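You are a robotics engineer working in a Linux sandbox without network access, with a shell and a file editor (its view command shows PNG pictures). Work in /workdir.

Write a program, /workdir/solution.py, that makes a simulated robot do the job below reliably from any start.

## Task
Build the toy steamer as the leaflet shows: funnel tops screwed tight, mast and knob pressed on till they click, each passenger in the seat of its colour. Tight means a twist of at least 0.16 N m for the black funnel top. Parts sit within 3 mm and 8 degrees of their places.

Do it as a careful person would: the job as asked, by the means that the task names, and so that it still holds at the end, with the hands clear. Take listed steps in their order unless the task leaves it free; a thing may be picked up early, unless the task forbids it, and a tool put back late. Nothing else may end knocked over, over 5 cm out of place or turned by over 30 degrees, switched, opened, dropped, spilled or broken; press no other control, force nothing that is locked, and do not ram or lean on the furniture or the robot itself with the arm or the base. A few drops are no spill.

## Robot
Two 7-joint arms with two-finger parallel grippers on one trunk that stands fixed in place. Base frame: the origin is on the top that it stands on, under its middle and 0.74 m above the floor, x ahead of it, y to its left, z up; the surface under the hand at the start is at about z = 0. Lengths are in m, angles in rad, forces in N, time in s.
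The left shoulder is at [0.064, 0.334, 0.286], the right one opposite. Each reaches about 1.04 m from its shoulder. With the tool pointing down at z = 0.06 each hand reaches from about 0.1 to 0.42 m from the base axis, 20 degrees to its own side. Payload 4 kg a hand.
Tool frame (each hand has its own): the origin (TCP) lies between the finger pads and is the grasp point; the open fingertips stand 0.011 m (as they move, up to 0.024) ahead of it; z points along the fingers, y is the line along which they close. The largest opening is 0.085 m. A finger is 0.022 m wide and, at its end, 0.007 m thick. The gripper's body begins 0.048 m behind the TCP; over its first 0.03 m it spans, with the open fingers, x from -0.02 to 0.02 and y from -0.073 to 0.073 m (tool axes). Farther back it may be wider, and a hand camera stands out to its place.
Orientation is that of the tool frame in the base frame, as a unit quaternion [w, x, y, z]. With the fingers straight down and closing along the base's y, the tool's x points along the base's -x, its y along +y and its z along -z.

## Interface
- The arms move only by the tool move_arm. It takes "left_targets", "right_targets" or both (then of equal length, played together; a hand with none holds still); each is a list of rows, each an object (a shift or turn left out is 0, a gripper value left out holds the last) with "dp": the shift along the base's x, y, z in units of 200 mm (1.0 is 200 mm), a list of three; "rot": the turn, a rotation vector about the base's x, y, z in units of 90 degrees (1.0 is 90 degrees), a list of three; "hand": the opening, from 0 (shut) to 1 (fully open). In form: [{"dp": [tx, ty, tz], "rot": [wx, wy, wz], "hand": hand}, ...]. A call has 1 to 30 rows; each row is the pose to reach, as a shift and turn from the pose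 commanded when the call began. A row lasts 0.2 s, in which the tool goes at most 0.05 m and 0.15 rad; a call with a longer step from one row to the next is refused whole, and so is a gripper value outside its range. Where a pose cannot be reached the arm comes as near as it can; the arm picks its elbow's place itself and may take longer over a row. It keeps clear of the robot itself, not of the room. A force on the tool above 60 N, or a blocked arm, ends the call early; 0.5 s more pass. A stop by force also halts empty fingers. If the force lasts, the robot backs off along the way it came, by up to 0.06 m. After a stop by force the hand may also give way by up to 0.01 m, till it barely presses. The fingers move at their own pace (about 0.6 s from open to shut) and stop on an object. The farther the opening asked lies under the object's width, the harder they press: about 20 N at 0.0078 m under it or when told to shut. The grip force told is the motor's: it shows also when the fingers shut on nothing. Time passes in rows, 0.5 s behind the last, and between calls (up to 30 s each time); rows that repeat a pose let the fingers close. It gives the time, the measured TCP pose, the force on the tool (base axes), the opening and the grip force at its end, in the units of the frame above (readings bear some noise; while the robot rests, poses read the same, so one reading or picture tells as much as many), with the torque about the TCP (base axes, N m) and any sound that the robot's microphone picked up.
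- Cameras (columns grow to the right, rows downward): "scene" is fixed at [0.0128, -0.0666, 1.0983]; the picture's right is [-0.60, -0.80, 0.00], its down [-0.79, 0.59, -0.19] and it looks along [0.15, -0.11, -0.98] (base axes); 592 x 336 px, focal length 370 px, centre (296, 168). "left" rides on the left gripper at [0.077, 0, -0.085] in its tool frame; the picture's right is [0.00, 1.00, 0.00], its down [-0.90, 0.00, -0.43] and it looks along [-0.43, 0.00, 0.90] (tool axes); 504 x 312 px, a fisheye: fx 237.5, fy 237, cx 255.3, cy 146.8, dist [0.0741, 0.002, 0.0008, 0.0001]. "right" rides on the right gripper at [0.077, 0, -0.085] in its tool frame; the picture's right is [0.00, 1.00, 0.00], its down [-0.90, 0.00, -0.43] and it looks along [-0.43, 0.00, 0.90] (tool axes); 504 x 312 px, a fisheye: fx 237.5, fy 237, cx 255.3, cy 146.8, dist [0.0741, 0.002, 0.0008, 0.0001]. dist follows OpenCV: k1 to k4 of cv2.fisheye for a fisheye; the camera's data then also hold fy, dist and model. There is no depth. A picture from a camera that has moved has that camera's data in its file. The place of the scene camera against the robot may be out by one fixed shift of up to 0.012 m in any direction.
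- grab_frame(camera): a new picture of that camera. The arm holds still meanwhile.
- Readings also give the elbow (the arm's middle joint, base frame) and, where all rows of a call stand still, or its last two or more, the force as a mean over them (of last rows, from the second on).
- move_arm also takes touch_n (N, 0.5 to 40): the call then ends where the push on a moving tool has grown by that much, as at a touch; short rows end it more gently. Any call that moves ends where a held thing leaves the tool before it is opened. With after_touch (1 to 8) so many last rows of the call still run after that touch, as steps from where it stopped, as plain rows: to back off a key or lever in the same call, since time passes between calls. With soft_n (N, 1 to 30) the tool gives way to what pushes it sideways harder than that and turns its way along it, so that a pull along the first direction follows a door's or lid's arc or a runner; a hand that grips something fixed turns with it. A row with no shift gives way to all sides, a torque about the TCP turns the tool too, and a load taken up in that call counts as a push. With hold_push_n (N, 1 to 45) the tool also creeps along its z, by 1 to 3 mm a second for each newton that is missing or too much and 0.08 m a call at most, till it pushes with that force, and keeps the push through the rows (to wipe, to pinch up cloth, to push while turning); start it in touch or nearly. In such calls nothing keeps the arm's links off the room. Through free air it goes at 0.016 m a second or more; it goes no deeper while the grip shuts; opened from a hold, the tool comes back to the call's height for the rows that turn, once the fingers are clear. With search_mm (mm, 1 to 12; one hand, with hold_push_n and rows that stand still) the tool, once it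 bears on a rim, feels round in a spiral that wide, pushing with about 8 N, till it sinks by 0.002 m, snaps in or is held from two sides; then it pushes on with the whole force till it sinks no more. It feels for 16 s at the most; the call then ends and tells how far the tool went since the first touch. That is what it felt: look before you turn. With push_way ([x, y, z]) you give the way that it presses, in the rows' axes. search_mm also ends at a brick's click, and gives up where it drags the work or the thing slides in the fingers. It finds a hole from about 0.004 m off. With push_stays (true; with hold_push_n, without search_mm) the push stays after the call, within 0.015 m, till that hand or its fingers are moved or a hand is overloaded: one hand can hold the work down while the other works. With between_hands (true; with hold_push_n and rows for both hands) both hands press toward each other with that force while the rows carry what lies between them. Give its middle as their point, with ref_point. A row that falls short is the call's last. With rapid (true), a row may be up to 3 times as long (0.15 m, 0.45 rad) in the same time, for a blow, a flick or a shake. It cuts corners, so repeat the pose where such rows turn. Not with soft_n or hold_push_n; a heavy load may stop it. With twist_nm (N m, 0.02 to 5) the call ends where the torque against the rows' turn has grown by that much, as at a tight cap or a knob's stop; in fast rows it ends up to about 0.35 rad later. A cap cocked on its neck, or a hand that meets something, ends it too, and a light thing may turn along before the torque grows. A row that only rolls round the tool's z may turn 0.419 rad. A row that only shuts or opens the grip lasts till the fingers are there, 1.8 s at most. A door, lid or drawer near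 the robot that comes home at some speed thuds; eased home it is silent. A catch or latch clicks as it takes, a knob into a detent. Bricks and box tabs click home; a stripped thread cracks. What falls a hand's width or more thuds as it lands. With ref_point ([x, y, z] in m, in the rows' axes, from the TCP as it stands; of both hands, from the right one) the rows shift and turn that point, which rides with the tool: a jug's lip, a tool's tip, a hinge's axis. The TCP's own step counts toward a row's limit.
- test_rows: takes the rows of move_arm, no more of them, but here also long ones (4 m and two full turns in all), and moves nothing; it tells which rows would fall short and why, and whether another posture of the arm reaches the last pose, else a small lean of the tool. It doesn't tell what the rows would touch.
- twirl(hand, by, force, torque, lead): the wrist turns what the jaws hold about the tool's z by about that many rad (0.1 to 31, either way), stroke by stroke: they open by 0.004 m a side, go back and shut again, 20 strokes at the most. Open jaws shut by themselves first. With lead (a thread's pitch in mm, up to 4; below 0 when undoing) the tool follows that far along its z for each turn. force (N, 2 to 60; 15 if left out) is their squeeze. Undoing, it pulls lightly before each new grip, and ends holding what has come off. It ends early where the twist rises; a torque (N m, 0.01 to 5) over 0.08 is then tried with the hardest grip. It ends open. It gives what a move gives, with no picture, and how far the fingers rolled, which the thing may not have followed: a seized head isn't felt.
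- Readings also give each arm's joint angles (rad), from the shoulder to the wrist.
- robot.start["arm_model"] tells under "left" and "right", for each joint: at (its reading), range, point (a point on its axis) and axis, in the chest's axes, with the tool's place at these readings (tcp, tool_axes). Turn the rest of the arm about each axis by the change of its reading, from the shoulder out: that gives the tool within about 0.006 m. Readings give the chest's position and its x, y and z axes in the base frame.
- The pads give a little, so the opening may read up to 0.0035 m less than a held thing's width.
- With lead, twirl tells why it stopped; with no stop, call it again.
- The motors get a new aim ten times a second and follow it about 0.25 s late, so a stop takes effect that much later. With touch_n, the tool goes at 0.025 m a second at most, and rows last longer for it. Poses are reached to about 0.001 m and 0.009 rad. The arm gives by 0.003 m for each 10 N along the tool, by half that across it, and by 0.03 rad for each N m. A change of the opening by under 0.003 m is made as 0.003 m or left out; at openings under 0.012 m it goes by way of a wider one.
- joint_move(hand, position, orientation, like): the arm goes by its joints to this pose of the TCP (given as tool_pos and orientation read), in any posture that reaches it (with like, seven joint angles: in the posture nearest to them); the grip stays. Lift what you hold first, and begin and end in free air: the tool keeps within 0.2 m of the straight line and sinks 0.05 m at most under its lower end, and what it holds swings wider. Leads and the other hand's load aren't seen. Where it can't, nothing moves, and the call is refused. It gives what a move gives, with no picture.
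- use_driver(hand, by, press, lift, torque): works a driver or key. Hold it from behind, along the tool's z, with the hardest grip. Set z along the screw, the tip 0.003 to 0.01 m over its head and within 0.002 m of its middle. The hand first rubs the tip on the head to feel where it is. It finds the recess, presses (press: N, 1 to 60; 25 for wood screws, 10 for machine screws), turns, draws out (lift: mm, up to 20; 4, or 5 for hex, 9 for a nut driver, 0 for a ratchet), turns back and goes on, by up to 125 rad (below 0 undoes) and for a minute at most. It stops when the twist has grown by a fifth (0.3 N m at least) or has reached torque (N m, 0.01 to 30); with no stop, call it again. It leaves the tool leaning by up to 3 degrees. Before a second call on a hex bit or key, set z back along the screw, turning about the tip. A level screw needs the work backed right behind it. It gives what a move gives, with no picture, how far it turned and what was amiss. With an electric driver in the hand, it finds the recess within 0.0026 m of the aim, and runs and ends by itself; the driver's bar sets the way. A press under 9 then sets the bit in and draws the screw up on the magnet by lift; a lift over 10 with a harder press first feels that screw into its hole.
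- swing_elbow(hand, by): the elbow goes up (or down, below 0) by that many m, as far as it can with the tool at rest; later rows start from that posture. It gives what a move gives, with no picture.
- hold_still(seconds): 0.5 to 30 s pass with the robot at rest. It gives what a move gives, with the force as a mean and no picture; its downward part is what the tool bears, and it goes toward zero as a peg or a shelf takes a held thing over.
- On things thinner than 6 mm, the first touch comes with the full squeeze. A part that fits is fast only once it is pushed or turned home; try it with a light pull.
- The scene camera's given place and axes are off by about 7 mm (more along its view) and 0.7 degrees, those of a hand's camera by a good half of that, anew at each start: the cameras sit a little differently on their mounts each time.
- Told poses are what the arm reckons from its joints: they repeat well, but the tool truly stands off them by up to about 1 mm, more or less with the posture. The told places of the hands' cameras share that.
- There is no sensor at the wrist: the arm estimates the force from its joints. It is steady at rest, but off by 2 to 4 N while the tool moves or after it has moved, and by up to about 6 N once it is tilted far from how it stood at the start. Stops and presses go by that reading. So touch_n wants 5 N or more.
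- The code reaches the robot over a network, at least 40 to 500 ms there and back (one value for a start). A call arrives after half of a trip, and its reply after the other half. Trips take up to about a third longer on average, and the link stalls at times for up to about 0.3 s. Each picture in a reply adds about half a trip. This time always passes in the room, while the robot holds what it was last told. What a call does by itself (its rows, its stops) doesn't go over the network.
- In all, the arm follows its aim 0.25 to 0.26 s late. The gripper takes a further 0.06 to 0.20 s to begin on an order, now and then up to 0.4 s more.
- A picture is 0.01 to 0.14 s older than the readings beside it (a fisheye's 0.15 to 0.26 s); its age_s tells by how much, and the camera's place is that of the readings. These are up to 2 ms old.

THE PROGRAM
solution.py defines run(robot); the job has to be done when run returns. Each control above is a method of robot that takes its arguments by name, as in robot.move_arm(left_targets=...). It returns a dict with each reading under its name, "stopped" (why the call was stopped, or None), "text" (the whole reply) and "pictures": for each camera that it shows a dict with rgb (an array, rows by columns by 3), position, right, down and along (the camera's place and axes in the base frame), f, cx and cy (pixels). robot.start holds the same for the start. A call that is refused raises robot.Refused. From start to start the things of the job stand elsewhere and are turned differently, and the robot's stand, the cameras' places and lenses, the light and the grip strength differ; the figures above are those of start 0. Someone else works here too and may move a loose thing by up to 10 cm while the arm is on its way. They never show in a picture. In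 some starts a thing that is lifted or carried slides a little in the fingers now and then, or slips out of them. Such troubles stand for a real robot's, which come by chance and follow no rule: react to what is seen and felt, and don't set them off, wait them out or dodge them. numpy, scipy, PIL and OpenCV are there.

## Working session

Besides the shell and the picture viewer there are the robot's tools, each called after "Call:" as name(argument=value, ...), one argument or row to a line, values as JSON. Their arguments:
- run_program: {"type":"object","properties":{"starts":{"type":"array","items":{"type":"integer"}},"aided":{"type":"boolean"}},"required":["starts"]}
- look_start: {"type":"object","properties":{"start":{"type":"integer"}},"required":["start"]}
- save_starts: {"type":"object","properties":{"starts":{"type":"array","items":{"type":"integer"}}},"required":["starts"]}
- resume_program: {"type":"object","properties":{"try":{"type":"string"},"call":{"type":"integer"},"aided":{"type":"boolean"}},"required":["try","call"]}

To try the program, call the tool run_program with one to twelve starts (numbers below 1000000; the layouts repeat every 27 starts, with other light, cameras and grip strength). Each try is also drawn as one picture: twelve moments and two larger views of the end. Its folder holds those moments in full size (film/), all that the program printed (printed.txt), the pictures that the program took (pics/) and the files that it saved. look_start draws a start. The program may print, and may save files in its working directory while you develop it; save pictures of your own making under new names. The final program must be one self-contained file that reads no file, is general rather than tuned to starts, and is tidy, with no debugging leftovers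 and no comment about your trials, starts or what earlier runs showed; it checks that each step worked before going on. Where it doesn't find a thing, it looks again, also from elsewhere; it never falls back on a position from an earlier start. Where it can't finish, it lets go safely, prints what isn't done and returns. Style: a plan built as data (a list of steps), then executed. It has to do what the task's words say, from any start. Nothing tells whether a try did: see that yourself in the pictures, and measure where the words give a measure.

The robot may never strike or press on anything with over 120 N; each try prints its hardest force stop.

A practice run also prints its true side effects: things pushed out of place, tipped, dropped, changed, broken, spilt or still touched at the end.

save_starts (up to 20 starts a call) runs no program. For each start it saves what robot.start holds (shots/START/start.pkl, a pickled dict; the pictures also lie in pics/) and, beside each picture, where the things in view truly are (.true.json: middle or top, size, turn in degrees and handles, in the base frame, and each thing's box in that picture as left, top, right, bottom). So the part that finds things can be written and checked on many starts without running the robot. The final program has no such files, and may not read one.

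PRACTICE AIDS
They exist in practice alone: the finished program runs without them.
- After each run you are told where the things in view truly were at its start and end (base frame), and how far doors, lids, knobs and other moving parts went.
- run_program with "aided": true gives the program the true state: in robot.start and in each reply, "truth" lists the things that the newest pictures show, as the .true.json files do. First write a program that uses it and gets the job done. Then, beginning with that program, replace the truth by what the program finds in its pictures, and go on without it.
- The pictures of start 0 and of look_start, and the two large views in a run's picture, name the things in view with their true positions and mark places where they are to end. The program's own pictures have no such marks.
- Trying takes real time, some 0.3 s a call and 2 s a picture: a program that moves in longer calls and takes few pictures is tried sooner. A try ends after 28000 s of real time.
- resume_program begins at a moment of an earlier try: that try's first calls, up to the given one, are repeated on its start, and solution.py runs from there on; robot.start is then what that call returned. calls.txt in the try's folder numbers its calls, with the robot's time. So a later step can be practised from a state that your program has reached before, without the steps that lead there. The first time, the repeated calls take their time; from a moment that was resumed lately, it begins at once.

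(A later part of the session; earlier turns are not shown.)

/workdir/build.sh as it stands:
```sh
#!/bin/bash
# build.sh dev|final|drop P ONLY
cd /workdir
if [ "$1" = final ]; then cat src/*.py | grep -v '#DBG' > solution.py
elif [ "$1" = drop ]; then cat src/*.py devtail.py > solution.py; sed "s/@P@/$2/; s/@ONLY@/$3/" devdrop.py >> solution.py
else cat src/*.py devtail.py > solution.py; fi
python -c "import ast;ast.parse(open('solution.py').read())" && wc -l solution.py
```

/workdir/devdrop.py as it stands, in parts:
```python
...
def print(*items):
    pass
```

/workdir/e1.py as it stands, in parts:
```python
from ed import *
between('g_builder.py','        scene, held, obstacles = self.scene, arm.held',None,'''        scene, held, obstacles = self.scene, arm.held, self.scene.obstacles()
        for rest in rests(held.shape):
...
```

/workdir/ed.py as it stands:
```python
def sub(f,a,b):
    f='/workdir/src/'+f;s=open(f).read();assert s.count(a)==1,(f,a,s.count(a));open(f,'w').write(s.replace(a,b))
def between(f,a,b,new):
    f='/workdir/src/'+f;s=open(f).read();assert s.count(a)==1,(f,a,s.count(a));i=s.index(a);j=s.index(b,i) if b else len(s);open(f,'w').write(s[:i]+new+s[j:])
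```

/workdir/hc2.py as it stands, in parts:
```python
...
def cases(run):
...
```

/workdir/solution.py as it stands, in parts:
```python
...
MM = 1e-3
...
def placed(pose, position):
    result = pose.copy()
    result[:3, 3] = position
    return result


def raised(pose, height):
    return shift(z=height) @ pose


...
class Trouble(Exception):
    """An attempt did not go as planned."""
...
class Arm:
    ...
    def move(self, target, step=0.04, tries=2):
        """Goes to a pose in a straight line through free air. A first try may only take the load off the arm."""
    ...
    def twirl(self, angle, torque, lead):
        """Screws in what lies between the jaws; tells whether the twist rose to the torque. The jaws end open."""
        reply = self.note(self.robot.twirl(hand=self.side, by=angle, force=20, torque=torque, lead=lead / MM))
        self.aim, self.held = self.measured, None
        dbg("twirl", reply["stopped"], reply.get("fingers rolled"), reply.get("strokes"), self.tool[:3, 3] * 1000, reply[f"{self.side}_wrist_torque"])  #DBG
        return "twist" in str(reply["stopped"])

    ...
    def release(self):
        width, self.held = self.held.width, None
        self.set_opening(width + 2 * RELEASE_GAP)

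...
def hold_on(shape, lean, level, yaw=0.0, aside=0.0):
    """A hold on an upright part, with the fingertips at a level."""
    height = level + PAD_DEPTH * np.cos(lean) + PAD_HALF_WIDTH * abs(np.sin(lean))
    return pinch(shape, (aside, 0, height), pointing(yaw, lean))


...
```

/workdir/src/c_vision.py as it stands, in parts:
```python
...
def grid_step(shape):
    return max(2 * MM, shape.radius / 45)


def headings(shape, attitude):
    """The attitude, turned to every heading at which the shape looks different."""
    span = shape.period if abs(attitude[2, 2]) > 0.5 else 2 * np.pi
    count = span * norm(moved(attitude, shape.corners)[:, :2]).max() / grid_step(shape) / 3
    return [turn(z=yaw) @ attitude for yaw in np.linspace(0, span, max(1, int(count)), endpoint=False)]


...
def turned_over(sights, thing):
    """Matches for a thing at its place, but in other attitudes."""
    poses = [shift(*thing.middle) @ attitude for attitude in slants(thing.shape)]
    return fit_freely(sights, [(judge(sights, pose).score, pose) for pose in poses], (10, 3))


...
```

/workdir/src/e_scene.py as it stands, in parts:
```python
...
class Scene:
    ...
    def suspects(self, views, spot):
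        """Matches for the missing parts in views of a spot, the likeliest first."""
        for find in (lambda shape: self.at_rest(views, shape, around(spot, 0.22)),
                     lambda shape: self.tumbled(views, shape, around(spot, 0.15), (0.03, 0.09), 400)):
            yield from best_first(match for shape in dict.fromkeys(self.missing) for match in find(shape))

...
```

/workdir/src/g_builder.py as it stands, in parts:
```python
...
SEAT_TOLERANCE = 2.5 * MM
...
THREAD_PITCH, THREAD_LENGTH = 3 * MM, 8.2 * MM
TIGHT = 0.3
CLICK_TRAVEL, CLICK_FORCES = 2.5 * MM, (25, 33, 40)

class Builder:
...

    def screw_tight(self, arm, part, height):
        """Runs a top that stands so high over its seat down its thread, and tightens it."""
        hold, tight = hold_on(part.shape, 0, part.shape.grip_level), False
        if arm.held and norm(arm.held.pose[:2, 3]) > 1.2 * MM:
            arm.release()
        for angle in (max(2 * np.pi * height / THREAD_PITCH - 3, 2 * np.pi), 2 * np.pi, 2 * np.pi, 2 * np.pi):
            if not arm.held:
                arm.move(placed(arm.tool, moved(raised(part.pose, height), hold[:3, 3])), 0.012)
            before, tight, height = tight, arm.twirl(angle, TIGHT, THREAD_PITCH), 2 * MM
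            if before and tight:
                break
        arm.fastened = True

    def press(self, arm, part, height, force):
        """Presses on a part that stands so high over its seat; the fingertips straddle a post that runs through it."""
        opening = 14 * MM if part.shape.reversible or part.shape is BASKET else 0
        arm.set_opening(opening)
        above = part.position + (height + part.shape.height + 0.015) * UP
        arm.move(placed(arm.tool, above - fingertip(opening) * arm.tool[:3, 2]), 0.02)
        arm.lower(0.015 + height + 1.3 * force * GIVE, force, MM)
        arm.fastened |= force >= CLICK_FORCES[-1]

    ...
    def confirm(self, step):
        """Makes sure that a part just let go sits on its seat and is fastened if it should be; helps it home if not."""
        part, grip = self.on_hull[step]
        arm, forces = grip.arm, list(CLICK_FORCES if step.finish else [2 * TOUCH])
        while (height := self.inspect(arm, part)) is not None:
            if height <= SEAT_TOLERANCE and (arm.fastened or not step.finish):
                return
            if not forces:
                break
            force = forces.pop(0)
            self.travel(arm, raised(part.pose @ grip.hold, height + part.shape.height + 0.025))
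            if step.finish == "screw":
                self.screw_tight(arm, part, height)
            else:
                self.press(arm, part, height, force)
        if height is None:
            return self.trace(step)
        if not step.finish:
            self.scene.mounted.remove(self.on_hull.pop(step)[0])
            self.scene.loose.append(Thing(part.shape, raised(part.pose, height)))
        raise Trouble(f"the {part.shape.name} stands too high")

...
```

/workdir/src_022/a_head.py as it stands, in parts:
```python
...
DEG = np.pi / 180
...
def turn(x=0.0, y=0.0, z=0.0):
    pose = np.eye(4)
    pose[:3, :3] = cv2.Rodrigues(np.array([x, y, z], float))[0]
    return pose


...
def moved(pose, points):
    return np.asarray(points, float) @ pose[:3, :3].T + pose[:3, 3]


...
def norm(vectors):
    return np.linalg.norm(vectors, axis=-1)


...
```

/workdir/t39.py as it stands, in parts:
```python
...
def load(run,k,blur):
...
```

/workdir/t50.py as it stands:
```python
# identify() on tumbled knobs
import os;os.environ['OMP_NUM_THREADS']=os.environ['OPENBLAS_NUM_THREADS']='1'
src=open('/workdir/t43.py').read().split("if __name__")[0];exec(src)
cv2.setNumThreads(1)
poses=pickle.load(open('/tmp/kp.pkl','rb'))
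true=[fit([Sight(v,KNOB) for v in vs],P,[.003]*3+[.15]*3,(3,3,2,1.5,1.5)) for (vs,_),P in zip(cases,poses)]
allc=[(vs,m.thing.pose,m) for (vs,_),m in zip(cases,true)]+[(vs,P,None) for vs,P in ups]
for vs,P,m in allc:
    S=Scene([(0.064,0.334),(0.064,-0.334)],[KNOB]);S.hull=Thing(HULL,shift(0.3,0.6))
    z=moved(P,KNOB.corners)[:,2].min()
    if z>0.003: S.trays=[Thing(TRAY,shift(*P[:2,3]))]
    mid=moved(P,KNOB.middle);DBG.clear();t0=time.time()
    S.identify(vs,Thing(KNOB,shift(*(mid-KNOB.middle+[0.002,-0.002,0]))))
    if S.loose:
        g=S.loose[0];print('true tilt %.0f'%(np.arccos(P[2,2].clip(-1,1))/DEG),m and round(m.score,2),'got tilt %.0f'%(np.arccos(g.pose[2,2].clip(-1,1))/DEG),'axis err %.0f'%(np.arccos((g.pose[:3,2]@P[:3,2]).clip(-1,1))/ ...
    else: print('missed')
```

```bash
cd /workdir && for f in t29 t30 t31 t32 t34 t35 t36 t37 t40 t41 t42; do echo "== $f"; head -c 500 $f.py | head -4 | cut -c1-220; done; cat drops.py; cat devdrop.py; cat devtail.py
```

```text
== t29
exec(open('hc2.py').read())
for run in sys.argv[1:]:
  for R,i,sh,V,spot,t,S in cases(run):
    if t and t['centre'][2]<0.035 or not t: continue
== t30
exec(open('hc2.py').read())
ims=[];labs=[]
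for run,i,p in [('018_start11',590,(223,-528,16)),('018_start5',952,(310,-311,11)),('018_start2',616,(372,-351,8)),('018_start2',843,(264,-256,65))]:
    R=Run(run);ids=[j for j in R.frames if j>i][:5]
== t31
# suspects on recorded far views
exec(open('hc2.py').read())
for run in sys.argv[1:]:
  for R,i,sh,V,spot,t,S in cases(run):
== t32
# smoke test of identify with the far views
exec(open('hc2.py').read())
for run in sys.argv[1:]:
  for R,i,sh,V,spot,t,S in cases(run):
== t34
# false boat on the battens in close views
exec(open('hc2.py').read())
for run,i,dy in (('021_start40',107,0),('021_start49',68,0),('021_start50',98,.05),('021_start51',68,-.05)):
  for R,j,sh,V,spot,t,S in cases(run):
== t35
exec(open('hc2.py').read())
ims=[]
for run,i,p in [('021_start42',327,(437,-403,32)),('021_start34',275,(299,157,19)),('021_start42',149,(457,-92,15))]:
    R=Run(run);ids=[j for j in R.frames if j>i][2:6] if i!=149 else [j for j in R.frames if j>i][:4]
== t36
exec(open('/workdir/fin.py').read())
F=Fin('022_start89');F.calibrate();print(F.hull[:3,3],{k:v[:3,3]*1000 for k,v in F.corr.items()})
S=Scene([(0.064,0.334),(0.064,-0.334)],[TOP]);S.hull=Thing(HULL,F.hull);S.trays=[Thing(TRAY,shift(0.34,-0.495))]
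far=[F.view(i) for i in (440,443)];near=[F.view(i) for i in (448,453,458,463)]
== t37
exec(open('/workdir/fin.py').read())
# fit top dims with several views
def shape_of(r,h,ri,ch=0):
    return Shape('t',[rod(2*r,0,h,'black'),hole(2*ri,h)])
== t40
exec(open('/workdir/dv3.py').read())
R=Run('024_start23')
for i in (545,546,556,557,567,568):
    n,a,r=R.log[i]
== t41
exec(open('/workdir/dv3.py').read())
plan=leaflet_plan(SEATS)
pts=[]
for run in sorted(glob.glob('runs/020_*')+glob.glob('runs/021_*')+glob.glob('runs/024_*')):
== t42
exec(open('/workdir/dv3.py').read())
def ends(v,pose,sh,bore):
    out=[]
    for z,n in ((0,-1),(sh.height,1)):
import pickle,sys,re,numpy as np
for run in sys.argv[1:]:
    log=pickle.load(open(f'/workdir/runs/{run}/log.pkl','rb'));L=open(f'/workdir/runs/{run}/dbg.txt').read().split('\n');print('--',run)
    secs=[];
    for l in L:
        if '=====' in l: secs.append([])
        if secs and l: secs[-1].append(l)
    for s in secs:
        name=s[0].split('===== ')[1].split(' (')[0];d=[l for l in s if ' DROP ' in l];failed=any('FAILED' in l for l in s)
        if not d and not failed: continue
        tr=[l.split('TROUBLE ')[1].replace('the '+name,'~').replace('the ','')[:26] for l in s if 'TROUBLE' in l]
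        tr=[t for i,t in enumerate(tr) if (i==0 or t!=tr[i-1]) and 'slipped' not in t]
        land=seen=''
        if d:
            i=int(d[0].split()[0]);p=np.array(re.search(r'\[(.*)\]',d[0])[1].split(),float)/1000
            for j in range(i+4,min(len(log),i+40)):
                if log[j][0]=='grab_frame':
                    c=[x for x in log[j][2].get('truth',[]) if name.split()[-1] in x['name'] and ('band' in x['name'])==('band' in name) and ('top' in x['name'])==('top' in name) and (name.split()[-1]!='passenger' or name.split()[0] in x['name'])]
                    if c: x=min(c,key=lambda x:np.hypot(*(np.array(x['centre'])-p)[:2]));land=f"{[round(1000*v) for v in x['centre']]} t{x['tilt']}";break
            sn=[l for l in s if ' seen '+name in l and 'True' in l and int(l.split()[0])>i]
            if sn: m=re.search(r'(\d+) seen .*?\[(.*?)\] ([\d.]+) (\[.*\])',sn[0]);seen=f"+{int(m[1])-i} {np.array(m[2].split(),float).round().astype(int).tolist()} t{float(m[3]):.0f} {m[4][6:-1]}"
            land=f'@{i} z{p[2]*1000:.0f} '+land
        print('XX' if failed else 'ok',name[:9],land.replace(', ',','),'|',seen.replace(', ',','),'|',';'.join(tr)[:70])


# ---- dev only: drop parts on purpose
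import os as _os
_RNG = np.random.default_rng(int.from_bytes(_os.urandom(4), "little"))
_DROPPED = {}
_DROP_P = float("@P@")
_ONLY = "@ONLY@".split(",")
ATTEMPTS = 5
LOOKOUTS_ALL = LOOKOUTS
_plain_insert = Builder.insert


def _insert(self, arm, seat, entry, short):
    key = (arm.held.shape.name, round(seat[0, 3], 2), round(seat[1, 3], 2))
    if key not in _DROPPED:
        _DROPPED[key] = _RNG.random() < _DROP_P and any(word in key[0] for word in _ONLY)
        if _DROPPED[key]:
            goal = raised(self.scene.hull.pose @ seat @ inverse(arm.held.pose), entry + 0.05)
            share = _RNG.choice([0.0, _RNG.uniform(0.1, 0.9), _RNG.uniform(0.1, 0.9), _RNG.uniform(0.85, 1.0)])
            lean = _RNG.choice([0, 0, _RNG.uniform(10, 45), -_RNG.uniform(10, 35)]) * DEG
            start = raised(arm.tool, _RNG.uniform(0.02, 0.08))
            pose = nudged(start, np.r_[(goal - start)[:3, 3], rotation_between(start, goal)] * share) @ turn(y=lean)
            obstacles = self.scene.obstacles()
            for _ in range(30):
                if obstacles.room(moved(raised(pose, -0.02), arm.cloud)) >= ROOM:
                    break
                pose = raised(pose, 0.01)
            if arm.posture(pose) is not None:
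                self.travel(arm, pose)
                dbg("DROP", key[0], "share", share, "lean", lean / DEG, (arm.tool @ arm.held.pose)[:3, 3] * 1000)
                arm.set_opening(arm.held.width + 6 * MM)
                arm.set_opening(0)
    return _plain_insert(self, arm, seat, entry, short)


Builder.insert = _insert
_plain_hunt = Builder.hunt


def _hunt(self, near):
    global LOOKOUTS
    LOOKOUTS = sorted(LOOKOUTS_ALL, key=lambda spot: norm(spot - near))[:3] if self.on_hull else LOOKOUTS_ALL
    _plain_hunt(self, near)
    LOOKOUTS = LOOKOUTS_ALL


Builder.hunt = _hunt


def _plain_run(robot):
    builder = Builder(robot, [step.part for step in leaflet_plan(SEATS)])
    persist(builder, builder.survey)
    failed = []
    for step in leaflet_plan(builder.seats):
        if any(step.level > old.level and norm(np.subtract(step.place, old.place)) < 35 for old in failed):
            continue
        dbg("=====", step.part.name, step.place)
        if not persist(builder, builder.mount, step):
            failed.append(step)
            dbg("FAILED", step.part.name)
            if step.part in builder.scene.missing:
                builder.scene.parts.remove(step.part)
    _builtins.print("failed:", [step.part.name for step in failed])


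def print(*items):
    pass


class _Recorder:
    def __init__(self, robot):
        self._robot, self.start, self.Refused = robot, robot.start, robot.Refused
        self.log = [("start", {}, robot.start)]

    def __getattr__(self, name):
        def call(**kwargs):
            try:
                reply = getattr(self._robot, name)(**kwargs)
            except self.Refused as refusal:
                self.log.append((name, kwargs, str(refusal)))
                dbg("REFUSED", name, str(refusal)[:300])
                raise
            self.log.append((name, kwargs, {**reply, "pictures": {k: {a: b for a, b in p.items() if a != "rgb"}
                                                                  for k, p in reply.get("pictures", {}).items()}}))
            if reply.get("heard") or reply.get("stopped"):
                dbg("  >>", name, reply.get("heard"), str(reply.get("stopped"))[:110])
            return reply
        return call


_LINES = []


def dbg(*items):
    def text(x):
        if isinstance(x, Match):
            return f"[{x.shown:.2f} e{x.on_edges:.2f} c{x.in_colour:.2f}]"
        return f"{x:.2f}" if isinstance(x, (float, np.floating)) else str(x)
    _LINES.append(f"{len(REC.log) - 1:4d} " + " ".join(map(text, items)))


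_plain_run = run


def run(robot):
    import pickle, time, traceback
    global REC
    REC = _Recorder(robot)
    np.set_printoptions(precision=2, suppress=True, linewidth=200)
    began = time.time(), time.process_time()
    try:
        _plain_run(REC)
    except Exception:
        traceback.print_exc(limit=-3, file=__import__("sys").stdout)
    finally:
        pickle.dump(REC.log, open("log.pkl", "wb"))
        open("dbg.txt", "w").write("\n".join(_LINES) + "\n")
        print(f"{len(REC.log)} calls, {time.time() - began[0]:.0f} s, cpu {time.process_time() - began[1]:.0f} s")


import builtins as _builtins
_SAID = []


def print(*items):
    text = " ".join(map(str, items))
    if text.startswith("Trouble"):
        _SAID.append(text)
        if _SAID.count(text) > 1:
            return
    _builtins.print(text[:110])
```

```bash
cd /workdir && cp -r src /tmp/src_before && python - <<'EOF'
from ed import *
sub('c_vision.py','span = shape.period if abs(attitude[2, 2]) > 0.5 else 2 * np.pi','span = shape.period if abs(attitude[2, 2]) > 0.99 else 2 * np.pi')
EOF
time python t50.py
```

```text
true tilt 150 1.88 got tilt 150 axis err 0 d 0.0 [np.float64(1.88)] 8
true tilt 119 1.41 got tilt 14 axis err 115 d 1.4 [np.float64(1.34)] 7
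true tilt 101 1.39 got tilt 99 axis err 3 d 0.2 [np.float64(1.42)] 8
true tilt 98 1.45 got tilt 90 axis err 8 d 0.1 [np.float64(1.46)] 8
true tilt 79 1.26 got tilt 90 axis err 44 d 0.3 [np.float64(1.53)] 8
true tilt 91 1.68 got tilt 90 axis err 1 d 0.3 [np.float64(1.67)] 8
true tilt 0 None got tilt 0 axis err 0 d 0.1 [np.float64(1.48)] 8
true tilt 0 None got tilt 0 axis err 0 d 0.1 [np.float64(1.57)] 8
real	1m11.708s
user	1m11.432s
sys	0m0.240s
```

```bash
cd /workdir && python - <<'EOF'
from ed import *
sub('c_vision.py','for pose in poses], (10, 3))','for pose in poses], (30, 6))')
EOF
time python t50.py; cat hc2.py; cat t32.py
```

```text
true tilt 150 1.88 got tilt 150 axis err 0 d 0.0 [np.float64(1.88)] 10
true tilt 119 1.41 got tilt 118 axis err 1 d 0.1 [np.float64(1.41)] 10
true tilt 101 1.39 got tilt 98 axis err 3 d 0.2 [np.float64(1.42)] 10
true tilt 98 1.45 got tilt 90 axis err 8 d 0.1 [np.float64(1.46)] 9
true tilt 79 1.26 got tilt 90 axis err 44 d 0.3 [np.float64(1.53)] 10
true tilt 91 1.68 got tilt 90 axis err 1 d 0.3 [np.float64(1.67)] 10
true tilt 0 None got tilt 0 axis err 0 d 0.1 [np.float64(1.48)] 9
true tilt 0 None got tilt 0 axis err 0 d 0.1 [np.float64(1.57)] 9
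# hunt cases from drop runs: (run, shape, views, truth entry, scene)
exec(open('ih.py').read())
def cases(run):
    R=Run(run);L=[l for l in R.dbg if l]
    m=re.findall(r'array\(\[(.*?)\]\)',[l for l in L if ' survey ' in l][0]);P=[np.array(x.split(','),float)*MM for x in m]
    for k,l in enumerate(L):
        if ' DROP ' not in l: continue
        sh=ALL[l.split(' DROP ')[1].split(' share')[0]];p=np.array(re.search(r'\[(.*)\]',l)[1].split(),float)*MM
        h=[x for x in L[k:k+30] if ' hunt ' in x]
        if not h or any('=====' in x for x in L[k:L.index(h[0])]): continue
        i=int(h[0].split()[0]);spot=np.array(re.search(r'\[(.*?)\]',h[0])[1].split(),float)
        ids=[j for j in R.frames if j>i][:2];V=[R.view(j) for j in ids];T=list({(x['name'],tuple(np.round(x['centre'],2))):x for v in V for x in v.truth}.values())
        c=[x for x in T if NAMES.get(x['name']) is sh];t=min(c,key=lambda x:norm((x['centre']-p)[:2])) if c else None
        if t and norm((t['centre']-p)[:2])>0.2: t=None
        S=truth_scene([x for x in T if x is not t]);S.parts.append(sh);S.trays=[Thing(TRAY,shift(*q)) for q in P[:2]];S.fixtures.append(Thing(LEAFLET,shift(*P[2])))
        S.mounted,S.loose=S.loose,[]
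        yield R,int(l.split()[0]),sh,V,spot,t,S
# smoke test of identify with the far views
exec(open('hc2.py').read())
for run in sys.argv[1:]:
  for R,i,sh,V,spot,t,S in cases(run):
    if i not in (98,543,590,616,843,284): continue
    t0=time.time();m=next(S.suspects(V,spot));t1=time.time();DBG.clear();S.identify(V,m.thing)
    print(run[4:],i,sh.name,t and np.round(np.array(t['centre'])*1000),t and t['tilt'],'%.0fs'%(time.time()-t1),[[ms(x) if isinstance(x,Match) else x for x in d] for d in DBG],flush=True)
real	1m27.148s
user	1m26.791s
sys	0m0.247s
```

```bash
cd /workdir && cat ih.py | head -5 && cat > t51.py <<'EOF'
# suspects + identify on recorded drops (tilted ones), old vs new headings rule
import os,sys;os.environ['OMP_NUM_THREADS']=os.environ['OPENBLAS_NUM_THREADS']='1'
exec(open('hc2.py').read())
cv2.setNumThreads(1)
if sys.argv[1]=='old':
    def headings(shape, attitude):
        span = shape.period if abs(attitude[2, 2]) > 0.5 else 2 * np.pi
        count = span * norm(moved(attitude, shape.corners)[:, :2]).max() / grid_step(shape) / 3
        return [turn(z=yaw) @ attitude for yaw in np.linspace(0, span, max(1, int(count)), endpoint=False)]
for run in sorted(glob.glob('runs/021_*')+glob.glob('runs/018_*')):
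  for R,i,sh,V,spot,t,S in cases(run.split('/')[-1]):
    if not t: continue
    c=np.array(t['centre']);lvl=min(abs(t['tilt']-a) for a in (0,90,180))<4 and c[2]<0.035
    if lvl: continue
    t0=time.time();rank=None
    for k,m in enumerate(islice(S.suspects(V,spot),6)):
        if norm(m.thing.middle-c)<0.02: rank=k;break
    print(run[5:],i,sh.name,(c*1000).round(),t['tilt'],'|',rank, '' if rank is None else 'tilt %.0f d %.1f %.2f'%(np.arccos(m.thing.pose[2,2].clip(-1,1))/DEG,1000*norm(m.thing.middle-c),m.score),'%.0fs'%(time.time()-t0),flush=True)
EOF
(timeout 570 python t51.py old > /tmp/o.txt 2>&1 & timeout 570 python t51.py new > /tmp/n.txt 2>&1; wait); paste -d' ' /tmp/o.txt <(cut -d'|' -f2 /tmp/n.txt | sed 's/^/=>/')
```

```text
exec(open('dv3.py').read())
ALL={s.name:s for s in [BOAT,SALOON,DECK,CABIN,WHEELHOUSE,FUNNEL,BAND,TOP,BUOY,MAST,BASKET,KNOB,*PASSENGERS.values()]}
NAMES.update({'wooden mast':MAST,'yellow knob':KNOB,'striped lifebuoy':BUOY,'black funnel top':TOP})
def episodes(run):
    R=Run(run);eps=[];lean=None;second=False
018_start0 176 upper deck [348.  53.  15.] 9 | 0 tilt 0 d 1.6 1.47 5s => 0 tilt 0 d 1.6 1.47 6s
018_start0 543 green passenger [ 282. -250.   49.] 90 | None  18s => 0 tilt 129 d 5.6 1.27 19s
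018_start11 70 lifeboat [323. -80.  48.] 180 | None  15s => None  16s
018_start11 284 cabin [314. -14.  57.] 88 | 0 tilt 89 d 4.1 1.19 16s => 0 tilt 89 d 4.1 1.19 17s
018_start2 843 green passenger [ 264. -256.   65.] 0 | 0 tilt 178 d 11.6 1.42 18s => 0 tilt 178 d 11.6 1.42 19s
018_start4 951 funnel band [ 303. -240.  100.] 0 | 0 tilt 2 d 1.4 1.60 4s => 0 tilt 3 d 1.3 1.60 5s
018_start5 68 lifeboat [314.  41.  48.] 0 | None  5s => None  5s
018_start5 168 lifeboat [268. -38.  50.] 90 | 0 tilt 168 d 6.4 1.12 20s => 0 tilt 168 d 15.0 1.13 22s
018_start5 488 cabin [298.  45.  59.] 24 | 0 tilt 31 d 4.3 1.36 16s => 0 tilt 31 d 4.2 1.36 18s
018_start6 140 saloon [422.  88.  28.] 7 | 0 tilt 0 d 3.1 1.45 5s => 0 tilt 0 d 3.1 1.45 5s
018_start6 269 cabin [308. -55.  69.] 100 | 0 tilt 80 d 9.5 1.23 17s => 0 tilt 100 d 2.2 1.23 17s
021_start30 88 lifeboat [ 336. -216.   50.] 90 | 0 tilt 84 d 5.7 1.20 14s => 0 tilt 84 d 5.7 1.20 15s
021_start30 608 funnel band [ 300. -212.  118.] 0 | None  1s => None  1s
021_start34 459 funnel band [ 300. -112.  118.] 0 | None  9s => None  10s
021_start40 235 upper deck [395. -15.  23.] 45 | 2 tilt 45 d 1.5 1.56 20s => 2 tilt 45 d 1.5 1.56 22s
021_start42 210 upper deck [292.  54.  14.] 10 | 0 tilt 0 d 4.1 1.33 4s => 0 tilt 0 d 4.1 1.33 4s
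021_start42 658 yellow passenger [ 329. -262.   65.] 0 | 0 tilt 1 d 4.2 1.25 19s => 0 tilt 168 d 6.4 1.33 19s
021_start49 472 funnel [ 290. -130.   92.] 90 | 0 tilt 89 d 2.2 1.52 9s => 0 tilt 89 d 1.0 1.52 11s
021_start52 69 lifeboat [314.   8.  48.] 0 | 0 tilt 5 d 1.2 1.54 19s => 0 tilt 4 d 1.2 1.54 20s
021_start52 246 upper deck [336. 144.  17.] 11 | 2 tilt 0 d 2.8 1.22 6s => 2 tilt 0 d 2.8 1.22 6s
021_start52 497 funnel band [ 301. -162.  118.] 0 | None  2s => None  2s
021_start53 884 basket [ 327. -286.   48.] 0 | 0 tilt 7 d 2.9 1.49 6s => 0 tilt 7 d 2.9 1.49 8s
```

```bash
cd /workdir && cat > t52.py <<'EOF'
import pickle,glob,re
for run in sorted(glob.glob('runs/019_*')+glob.glob('runs/020_*')+glob.glob('runs/021_*')+glob.glob('runs/024_*')):
    log=pickle.load(open(run+'/log.pkl','rb'));s='';last=-99
    for i,(n,a,r) in enumerate(log):
        if isinstance(r,str): continue
        if n=='twirl':
            s+=(' ' if i-last>4 else '')+('T' if 'twist' in str(r['stopped']) else '-');last=i
        if r.get('heard') and any(w in str(r['heard']) for w in('snap','click','crack')): s+=' '+str(r['heard'])+'@%s'%a.get('touch_n')
    print(run[5:],s)
EOF
python t52.py; for r in runs/022_*; do echo -n "$r twirls: "; grep -c twirl $r/calls.txt; done; grep twirl runs/022_start60/calls.txt | head -3 | cut -c1-250
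```

```text
019_start10 
019_start12  -TT -TT snap@25 snap@25
019_start13  -TT -TT snap@25 snap@25
019_start15  -T-T -TT snap@25 snap@25
019_start16  -TT -TT snap@25 snap@25
019_start18  -TT -TT
019_start19 
019_start21 
019_start22  -TT -TT snap@25 snap@25
019_start23  -TT -TT snap@25 snap@25
019_start7  -TT -TT snap@25 snap@25
019_start9 
020_start10  -TT -TT snap@25 snap@25
020_start11  -TT -TT snap@25 snap@25
020_start17  -TT -TT snap@25 snap@25
020_start18  -T-T -T-T snap@25 snap@25
020_start19  -TT -TT snap@25 snap@25
020_start2  -TT -TT snap@25 snap@25
020_start21  -TT -TT snap@25 snap@25
020_start24  -TT -TT snap@25 snap@25
020_start26  -TT -TT snap@25 snap@25
020_start4  -TT -TT snap@25 snap@25
020_start5  -TT -T-T snap@25 snap@6
020_start9  -TT -TT snap@25 snap@25
021_start27  -TT -TT snap@25 snap@25
021_start30  -TT -TT snap@25 snap@25
021_start34  -T-T -TT snap@25 snap@25
021_start39  ---- --TT snap@25 snap@25
021_start40  snap@25 snap@25
021_start42  snap@25
021_start43  -TT snap@25 snap@25
021_start49  snap@25 snap@25
021_start50  -TT -TT snap@25 snap@25
021_start51  -T-T --TT snap@25 snap@25
021_start52  -TT -TT snap@25
021_start53  -TT -TT snap@25 snap@25
024_start12  -TT -TT snap@25
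024_start14  -TT -TT snap@25 snap@25
024_start16  -TT -TT snap@25 snap@25
024_start23  -TT -TT snap@25 snap@25
024_start25  -TT -TT snap@25 snap@25
024_start89  -TT -TT snap@25 snap@25
runs/022_start60 twirls: 6
runs/022_start63 twirls: 6
runs/022_start66 twirls: 6
runs/022_start69 twirls: 6
runs/022_start72 twirls: 6
runs/022_start75 twirls: 6
runs/022_start78 twirls: 6
runs/022_start82 twirls: 6
runs/022_start85 twirls: 6
runs/022_start89 twirls: 3
runs/022_start92 twirls: 6
runs/022_start98 twirls: 6
411 850.0 s twirl
413 889.5 s twirl
415 902.1 s twirl
```

```bash
cd /workdir && cat > t53.py <<'EOF'
import pickle,sys
for run in sys.argv[1:]:
    log=pickle.load(open(f'runs/{run}/log.pkl','rb'));print('--',run)
    for i,(n,a,r) in enumerate(log):
        if n=='twirl':
            h=a['hand'];p=log[i-1][2]
            t=[l for l in r['text'].split('\n') if not l.startswith(('left_','right_','chest','t:'))]
            print(i,'by %.1f'%a['by'],'z %.1f->%.1f'%(1000*p[h+'_tool_pos'][2],1000*r[h+'_tool_pos'][2]),'xy',[round(1000*v,1) for v in r[h+'_tool_pos'][:2]],'grip',p[h+'_gripper_force'],'tq',r[h+'_wrist_torque'][2],'dt %.0f'%(r['t']-p['t']),'|',' '.join(t)[:260])
EOF
python t53.py 021_start39 020_start18 021_start51 020_start10; grep -n -A28 "===== funnel top (12" runs/021_start39/dbg.txt | cut -c1-170; ls runs/021_start39
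```

```text
-- 021_start39
526 by 14.2 z 163.9->157.0 xy [299.3, -161.1] grip 21.7 tq 0.22 dt 60 | fingers rolled: 14.172 strokes: 6
528 by 6.3 z 156.9->154.3 xy [298.7, -161.4] grip 0.1 tq 0.11 dt 49 | fingers rolled: 6.283 strokes: 6
530 by 6.3 z 156.8->155.5 xy [299.7, -162.0] grip 0.2 tq -0.1 dt 46 | fingers rolled: 6.283 strokes: 5
532 by 6.3 z 157.1->155.3 xy [300.0, -161.7] grip 0.0 tq -0.02 dt 52 | fingers rolled: 6.283 strokes: 6
559 by 14.2 z 163.8->158.1 xy [299.5, -101.7] grip 21.7 tq 0.02 dt 65 | fingers rolled: 14.172 strokes: 6
561 by 6.3 z 157.0->155.6 xy [299.2, -101.8] grip 0.0 tq 0.03 dt 44 | fingers rolled: 6.283 strokes: 5
563 by 6.3 z 156.6->157.6 xy [299.5, -101.8] grip 0.0 tq 0.05 dt 42 | fingers rolled: 3.718 strokes: 5 stopped: the twist at the wrist rose to the torque asked for
565 by 6.3 z 156.4->157.4 xy [299.5, -101.7] grip 0.0 tq 0.03 dt 32 | fingers rolled: 4.224 strokes: 4 stopped: the twist at the wrist rose to the torque asked for
-- 020_start18
373 by 14.2 z 163.3->156.1 xy [300.9, -211.9] grip 23.0 tq -0.15 dt 61 | fingers rolled: 14.172 strokes: 6
375 by 6.3 z 156.6->155.2 xy [300.9, -211.5] grip 0.1 tq -0.18 dt 38 | fingers rolled: 4.904 strokes: 4 stopped: the twist at the wrist rose to the torque asked for
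377 by 6.3 z 156.4->155.5 xy [300.9, -211.8] grip 0.0 tq -0.17 dt 34 | fingers rolled: 6.283 strokes: 4
379 by 6.3 z 157.0->156.6 xy [301.4, -211.5] grip 0.0 tq -0.11 dt 25 | fingers rolled: 0.82 strokes: 2 stopped: the twist at the wrist rose to the torque asked for
405 by 14.2 z 163.9->156.5 xy [300.4, -151.4] grip 22.8 tq -0.11 dt 62 | fingers rolled: 14.172 strokes: 6
407 by 6.3 z 156.5->156.2 xy [300.1, -151.6] grip 0.1 tq -0.23 dt 43 | fingers rolled: 5.393 strokes: 5 stopped: the twist at the wrist rose to the torque asked for
409 by 6.3 z 157.2->158.9 xy [300.6, -150.6] grip 0.0 tq -0.18 dt 61 | fingers rolled: 6.283 strokes: 5
411 by 6.3 z 156.8->156.8 xy [300.4, -150.7] grip 0.0 tq -0.1 dt 12 | fingers rolled: 0.192 strokes: 2 stopped: the twist at the wrist rose to the torque asked for
-- 021_start51
439 by 14.2 z 163.4->157.2 xy [304.7, -224.0] grip 21.7 tq 0.16 dt 61 | fingers rolled: 14.172 strokes: 6
441 by 6.3 z 157.0->154.6 xy [305.0, -224.6] grip 0.1 tq 0.12 dt 47 | fingers rolled: 4.904 strokes: 5 stopped: the twist at the wrist rose to the torque asked for
443 by 6.3 z 157.0->156.0 xy [305.6, -223.4] grip 0.1 tq 0.08 dt 27 | fingers rolled: 6.283 strokes: 3
445 by 6.3 z 156.6->155.1 xy [305.0, -224.2] grip 0.2 tq 0.18 dt 40 | fingers rolled: 4.084 strokes: 4 stopped: the twist at the wrist rose to the torque asked for
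471 by 14.2 z 163.4->156.7 xy [306.2, -164.7] grip 20.7 tq 0.23 dt 62 | fingers rolled: 14.172 strokes: 6
473 by 6.3 z 156.6->154.2 xy [306.7, -165.1] grip 0.1 tq 0.2 dt 34 | fingers rolled: 6.283 strokes: 3
475 by 6.3 z 156.2->157.3 xy [305.9, -164.6] grip 0.1 tq 0.16 dt 38 | fingers rolled: 2.845 strokes: 4 stopped: the twist at the wrist rose to the torque asked for
477 by 6.3 z 156.2->159.2 xy [306.6, -164.0] grip 0.0 tq 0.16 dt 35 | fingers rolled: 4.102 strokes: 4 stopped: the twist at the wrist rose to the torque asked for
-- 020_start10
392 by 14.2 z 163.7->156.9 xy [299.1, -163.3] grip 24.6 tq -0.06 dt 60 | fingers rolled: 14.172 strokes: 6
394 by 6.3 z 156.9->154.4 xy [298.9, -163.4] grip 0.0 tq -0.13 dt 38 | fingers rolled: 5.027 strokes: 4 stopped: the twist at the wrist rose to the torque asked for
396 by 6.3 z 156.2->156.2 xy [299.4, -162.8] grip 0.1 tq -0.04 dt 11 | fingers rolled: 0.017 strokes: 2 stopped: the twist at the wrist rose to the torque asked for
423 by 14.2 z 163.7->157.0 xy [298.9, -102.8] grip 24.6 tq -0.06 dt 64 | fingers rolled: 14.172 strokes: 6
425 by 6.3 z 157.1->155.9 xy [299.2, -102.3] grip 0.0 tq -0.1 dt 40 | fingers rolled: 5.393 strokes: 5 stopped: the twist at the wrist rose to the torque asked for
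427 by 6.3 z 156.9->156.8 xy [298.4, -103.5] grip 0.2 tq -0.08 dt 12 | fingers rolled: 0.035 strokes: 2 stopped: the twist at the wrist rose to the torque asked for
303: 458 ===== funnel top (12, 0)
304- 458 grip right [ 376.91 -495.18   35.3 ] yaw -15.00 lean -0.00 open 52.80 cost 0.00
305- 458 grip right [ 299.02 -162.4   154.3 ] yaw 29.89 lean -0.00 open 52.80 cost 0.00
306- 458 cross right 0.19 0 [ 0.38 -0.5   0.19]
307- 464 look funnel top [ 1.03 -0.55  0.  ] [1.00 e0.96 c1.00]
308- 464 follow knob [ 1.23 -0.4   0.  ] [1.00 e0.98 c0.39]
309- 468 look funnel top [ 0.02 -0.18  0.  ] [1.00 e0.84 c1.00]
310- 468 follow knob [ 1.11 -0.67  0.  ] [1.00 e0.94 c0.39]
311- 471 shut 29.50 [ 0.03 -0.31  0.22]
312- 472 gripped [ 0.04 -0.72 -0.03] [0.69 e0.65 c1.00]
313- 473 cross right 0.07 0 [ 0.37 -0.46  0.11]
314- 474 DROP funnel top share 0.11 lean 0.00 [ 369.18 -460.05   81.3 ]
315- 476 TROUBLE the funnel top slipped out of the fingers
316- 477 hunt [ 0.37 -0.46  0.  ] ['funnel top']
317- 478 cross right 0.22 0 [ 0.36 -0.46  0.26]
318- 481 cross right 0.26 0 [ 0.36 -0.48  0.22]
319- 484 suspect funnel top [ 370.16 -459.3    16.  ] 0.00 [1.00 e0.78 c0.97]
320- 484 cross right 0.22 0 [ 0.37 -0.5   0.17]
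321- 488 cross right 0.17 0 [ 0.41 -0.46  0.17]
322- 493 cross right 0.17 0 [ 0.37 -0.42  0.17]
323- 498 cross right 0.17 0 [ 0.33 -0.46  0.17]
324- 503 identify [ 368.91 -459.44   16.  ] 0.00 [1.00 e0.81 c0.96]
325- 503 seen funnel top [ 368.91 -459.44   16.  ] 0.00 [1.00 e0.81 c0.96] True
326- 503 grip right [ 368.91 -459.44   35.3 ] yaw -30.00 lean -0.00 open 52.80 cost 0.00
327- 503 grip right [ 299.02 -162.4   154.3 ] yaw 29.89 lean -0.00 open 52.80 cost 0.00
328- 503 cross right 0.15 0 [ 0.37 -0.46  0.13]
329- 507 look funnel top [-0.13 -0.47  0.  ] [1.00 e0.94 c1.00]
330- 511 look funnel top [-0.14 -0.18  0.  ] [1.00 e0.93 c0.99]
331- 514 shut 29.50 [-0.51 -0.08 -0.4 ]
calls.txt
dbg.txt
film
film.png
log.pkl
pics
printed.txt
solution.py
```

```bash
cd /workdir && grep -n -B1 -A14 "def screw_tight" src/g_builder.py && python - <<'EOF'
from ed import *
sub('g_builder.py','TIGHT = 0.3\n','TWISTS = (0.3, 0.3, 0.3, 0.3, 0.25, 0.22)\n')
between('g_builder.py','    def screw_tight(','    def press(','''    def screw_tight(self, arm, part, height):
        """Runs a top that stands so high over its seat down its thread, till the twist has risen twice in a row.

        The last twists asked for are lower, since a weak grip slips round a tight top.
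        """
        hold, tight = hold_on(part.shape, 0, part.shape.grip_level), False
        if arm.held and norm(arm.held.pose[:2, 3]) > 1.2 * MM:
            arm.release()
        for twist in TWISTS:
            if not arm.held:
                arm.move(placed(arm.tool, moved(raised(part.pose, height), hold[:3, 3])), 0.012)
            angle = max(2 * np.pi * height / THREAD_PITCH - 3, 2 * np.pi)
            before, tight, height = tight, arm.twirl(angle, twist, THREAD_PITCH), 2 * MM
            if before and tight:
                break
        arm.fastened = tight

''')
sub('g_builder.py','''        raise Trouble(f"the {part.shape.name} stands too high")''','''        raise Trouble(f"the {part.shape.name} {'stands too high' if height > SEAT_TOLERANCE else 'is not tight'}")''')
EOF
cat ed.py; grep -n -A20 "def screw_tight" src/g_builder.py; awk 'length>120 && !/#DBG/' src/*.py; ./build.sh final; python undef.py; grep -n "dbg\|DBG\|TIGHT" solution.py
```

```text
279-
280:    def screw_tight(self, arm, part, height):
281-        """Runs a top that stands so high over its seat down its thread, and tightens it."""
282-        hold, tight = hold_on(part.shape, 0, part.shape.grip_level), False
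283-        if arm.held and norm(arm.held.pose[:2, 3]) > 1.2 * MM:
284-            arm.release()
285-        for angle in (max(2 * np.pi * height / THREAD_PITCH - 3, 2 * np.pi), 2 * np.pi, 2 * np.pi, 2 * np.pi):
286-            if not arm.held:
287-                arm.move(placed(arm.tool, moved(raised(part.pose, height), hold[:3, 3])), 0.012)
288-            before, tight, height = tight, arm.twirl(angle, TIGHT, THREAD_PITCH), 2 * MM
289-            if before and tight:
290-                break
291-        arm.fastened = True
292-
293-    def press(self, arm, part, height, force):
294-        """Presses on a part that stands so high over its seat; the fingertips straddle a post that runs through it."""
def sub(f,a,b):
    f='/workdir/src/'+f;s=open(f).read();assert s.count(a)==1,(f,a,s.count(a));open(f,'w').write(s.replace(a,b))
def between(f,a,b,new):
    f='/workdir/src/'+f;s=open(f).read();assert s.count(a)==1,(f,a,s.count(a));i=s.index(a);j=s.index(b,i) if b else len(s);open(f,'w').write(s[:i]+new+s[j:])
280:    def screw_tight(self, arm, part, height):
281-        """Runs a top that stands so high over its seat down its thread, till the twist has risen twice in a row.
282-
283-        The last twists asked for are lower, since a weak grip slips round a tight top.
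284-        """
285-        hold, tight = hold_on(part.shape, 0, part.shape.grip_level), False
286-        if arm.held and norm(arm.held.pose[:2, 3]) > 1.2 * MM:
287-            arm.release()
288-        for twist in TWISTS:
289-            if not arm.held:
290-                arm.move(placed(arm.tool, moved(raised(part.pose, height), hold[:3, 3])), 0.012)
291-            angle = max(2 * np.pi * height / THREAD_PITCH - 3, 2 * np.pi)
292-            before, tight, height = tight, arm.twirl(angle, twist, THREAD_PITCH), 2 * MM
293-            if before and tight:
294-                break
295-        arm.fastened = tight
296-
297-    def press(self, arm, part, height, force):
298-        """Presses on a part that stands so high over its seat; the fingertips straddle a post that runs through it."""
299-        opening = 14 * MM if part.shape.reversible or part.shape is BASKET else 0
300-        arm.set_opening(opening)
2074 solution.py
undefined set()
unused {'run'}
attrs? set()
```

```bash
cd /workdir && rm -rf src_025 && cp -r src src_025 && cp solution.py sol_025.py
```

```text
(no output)
```

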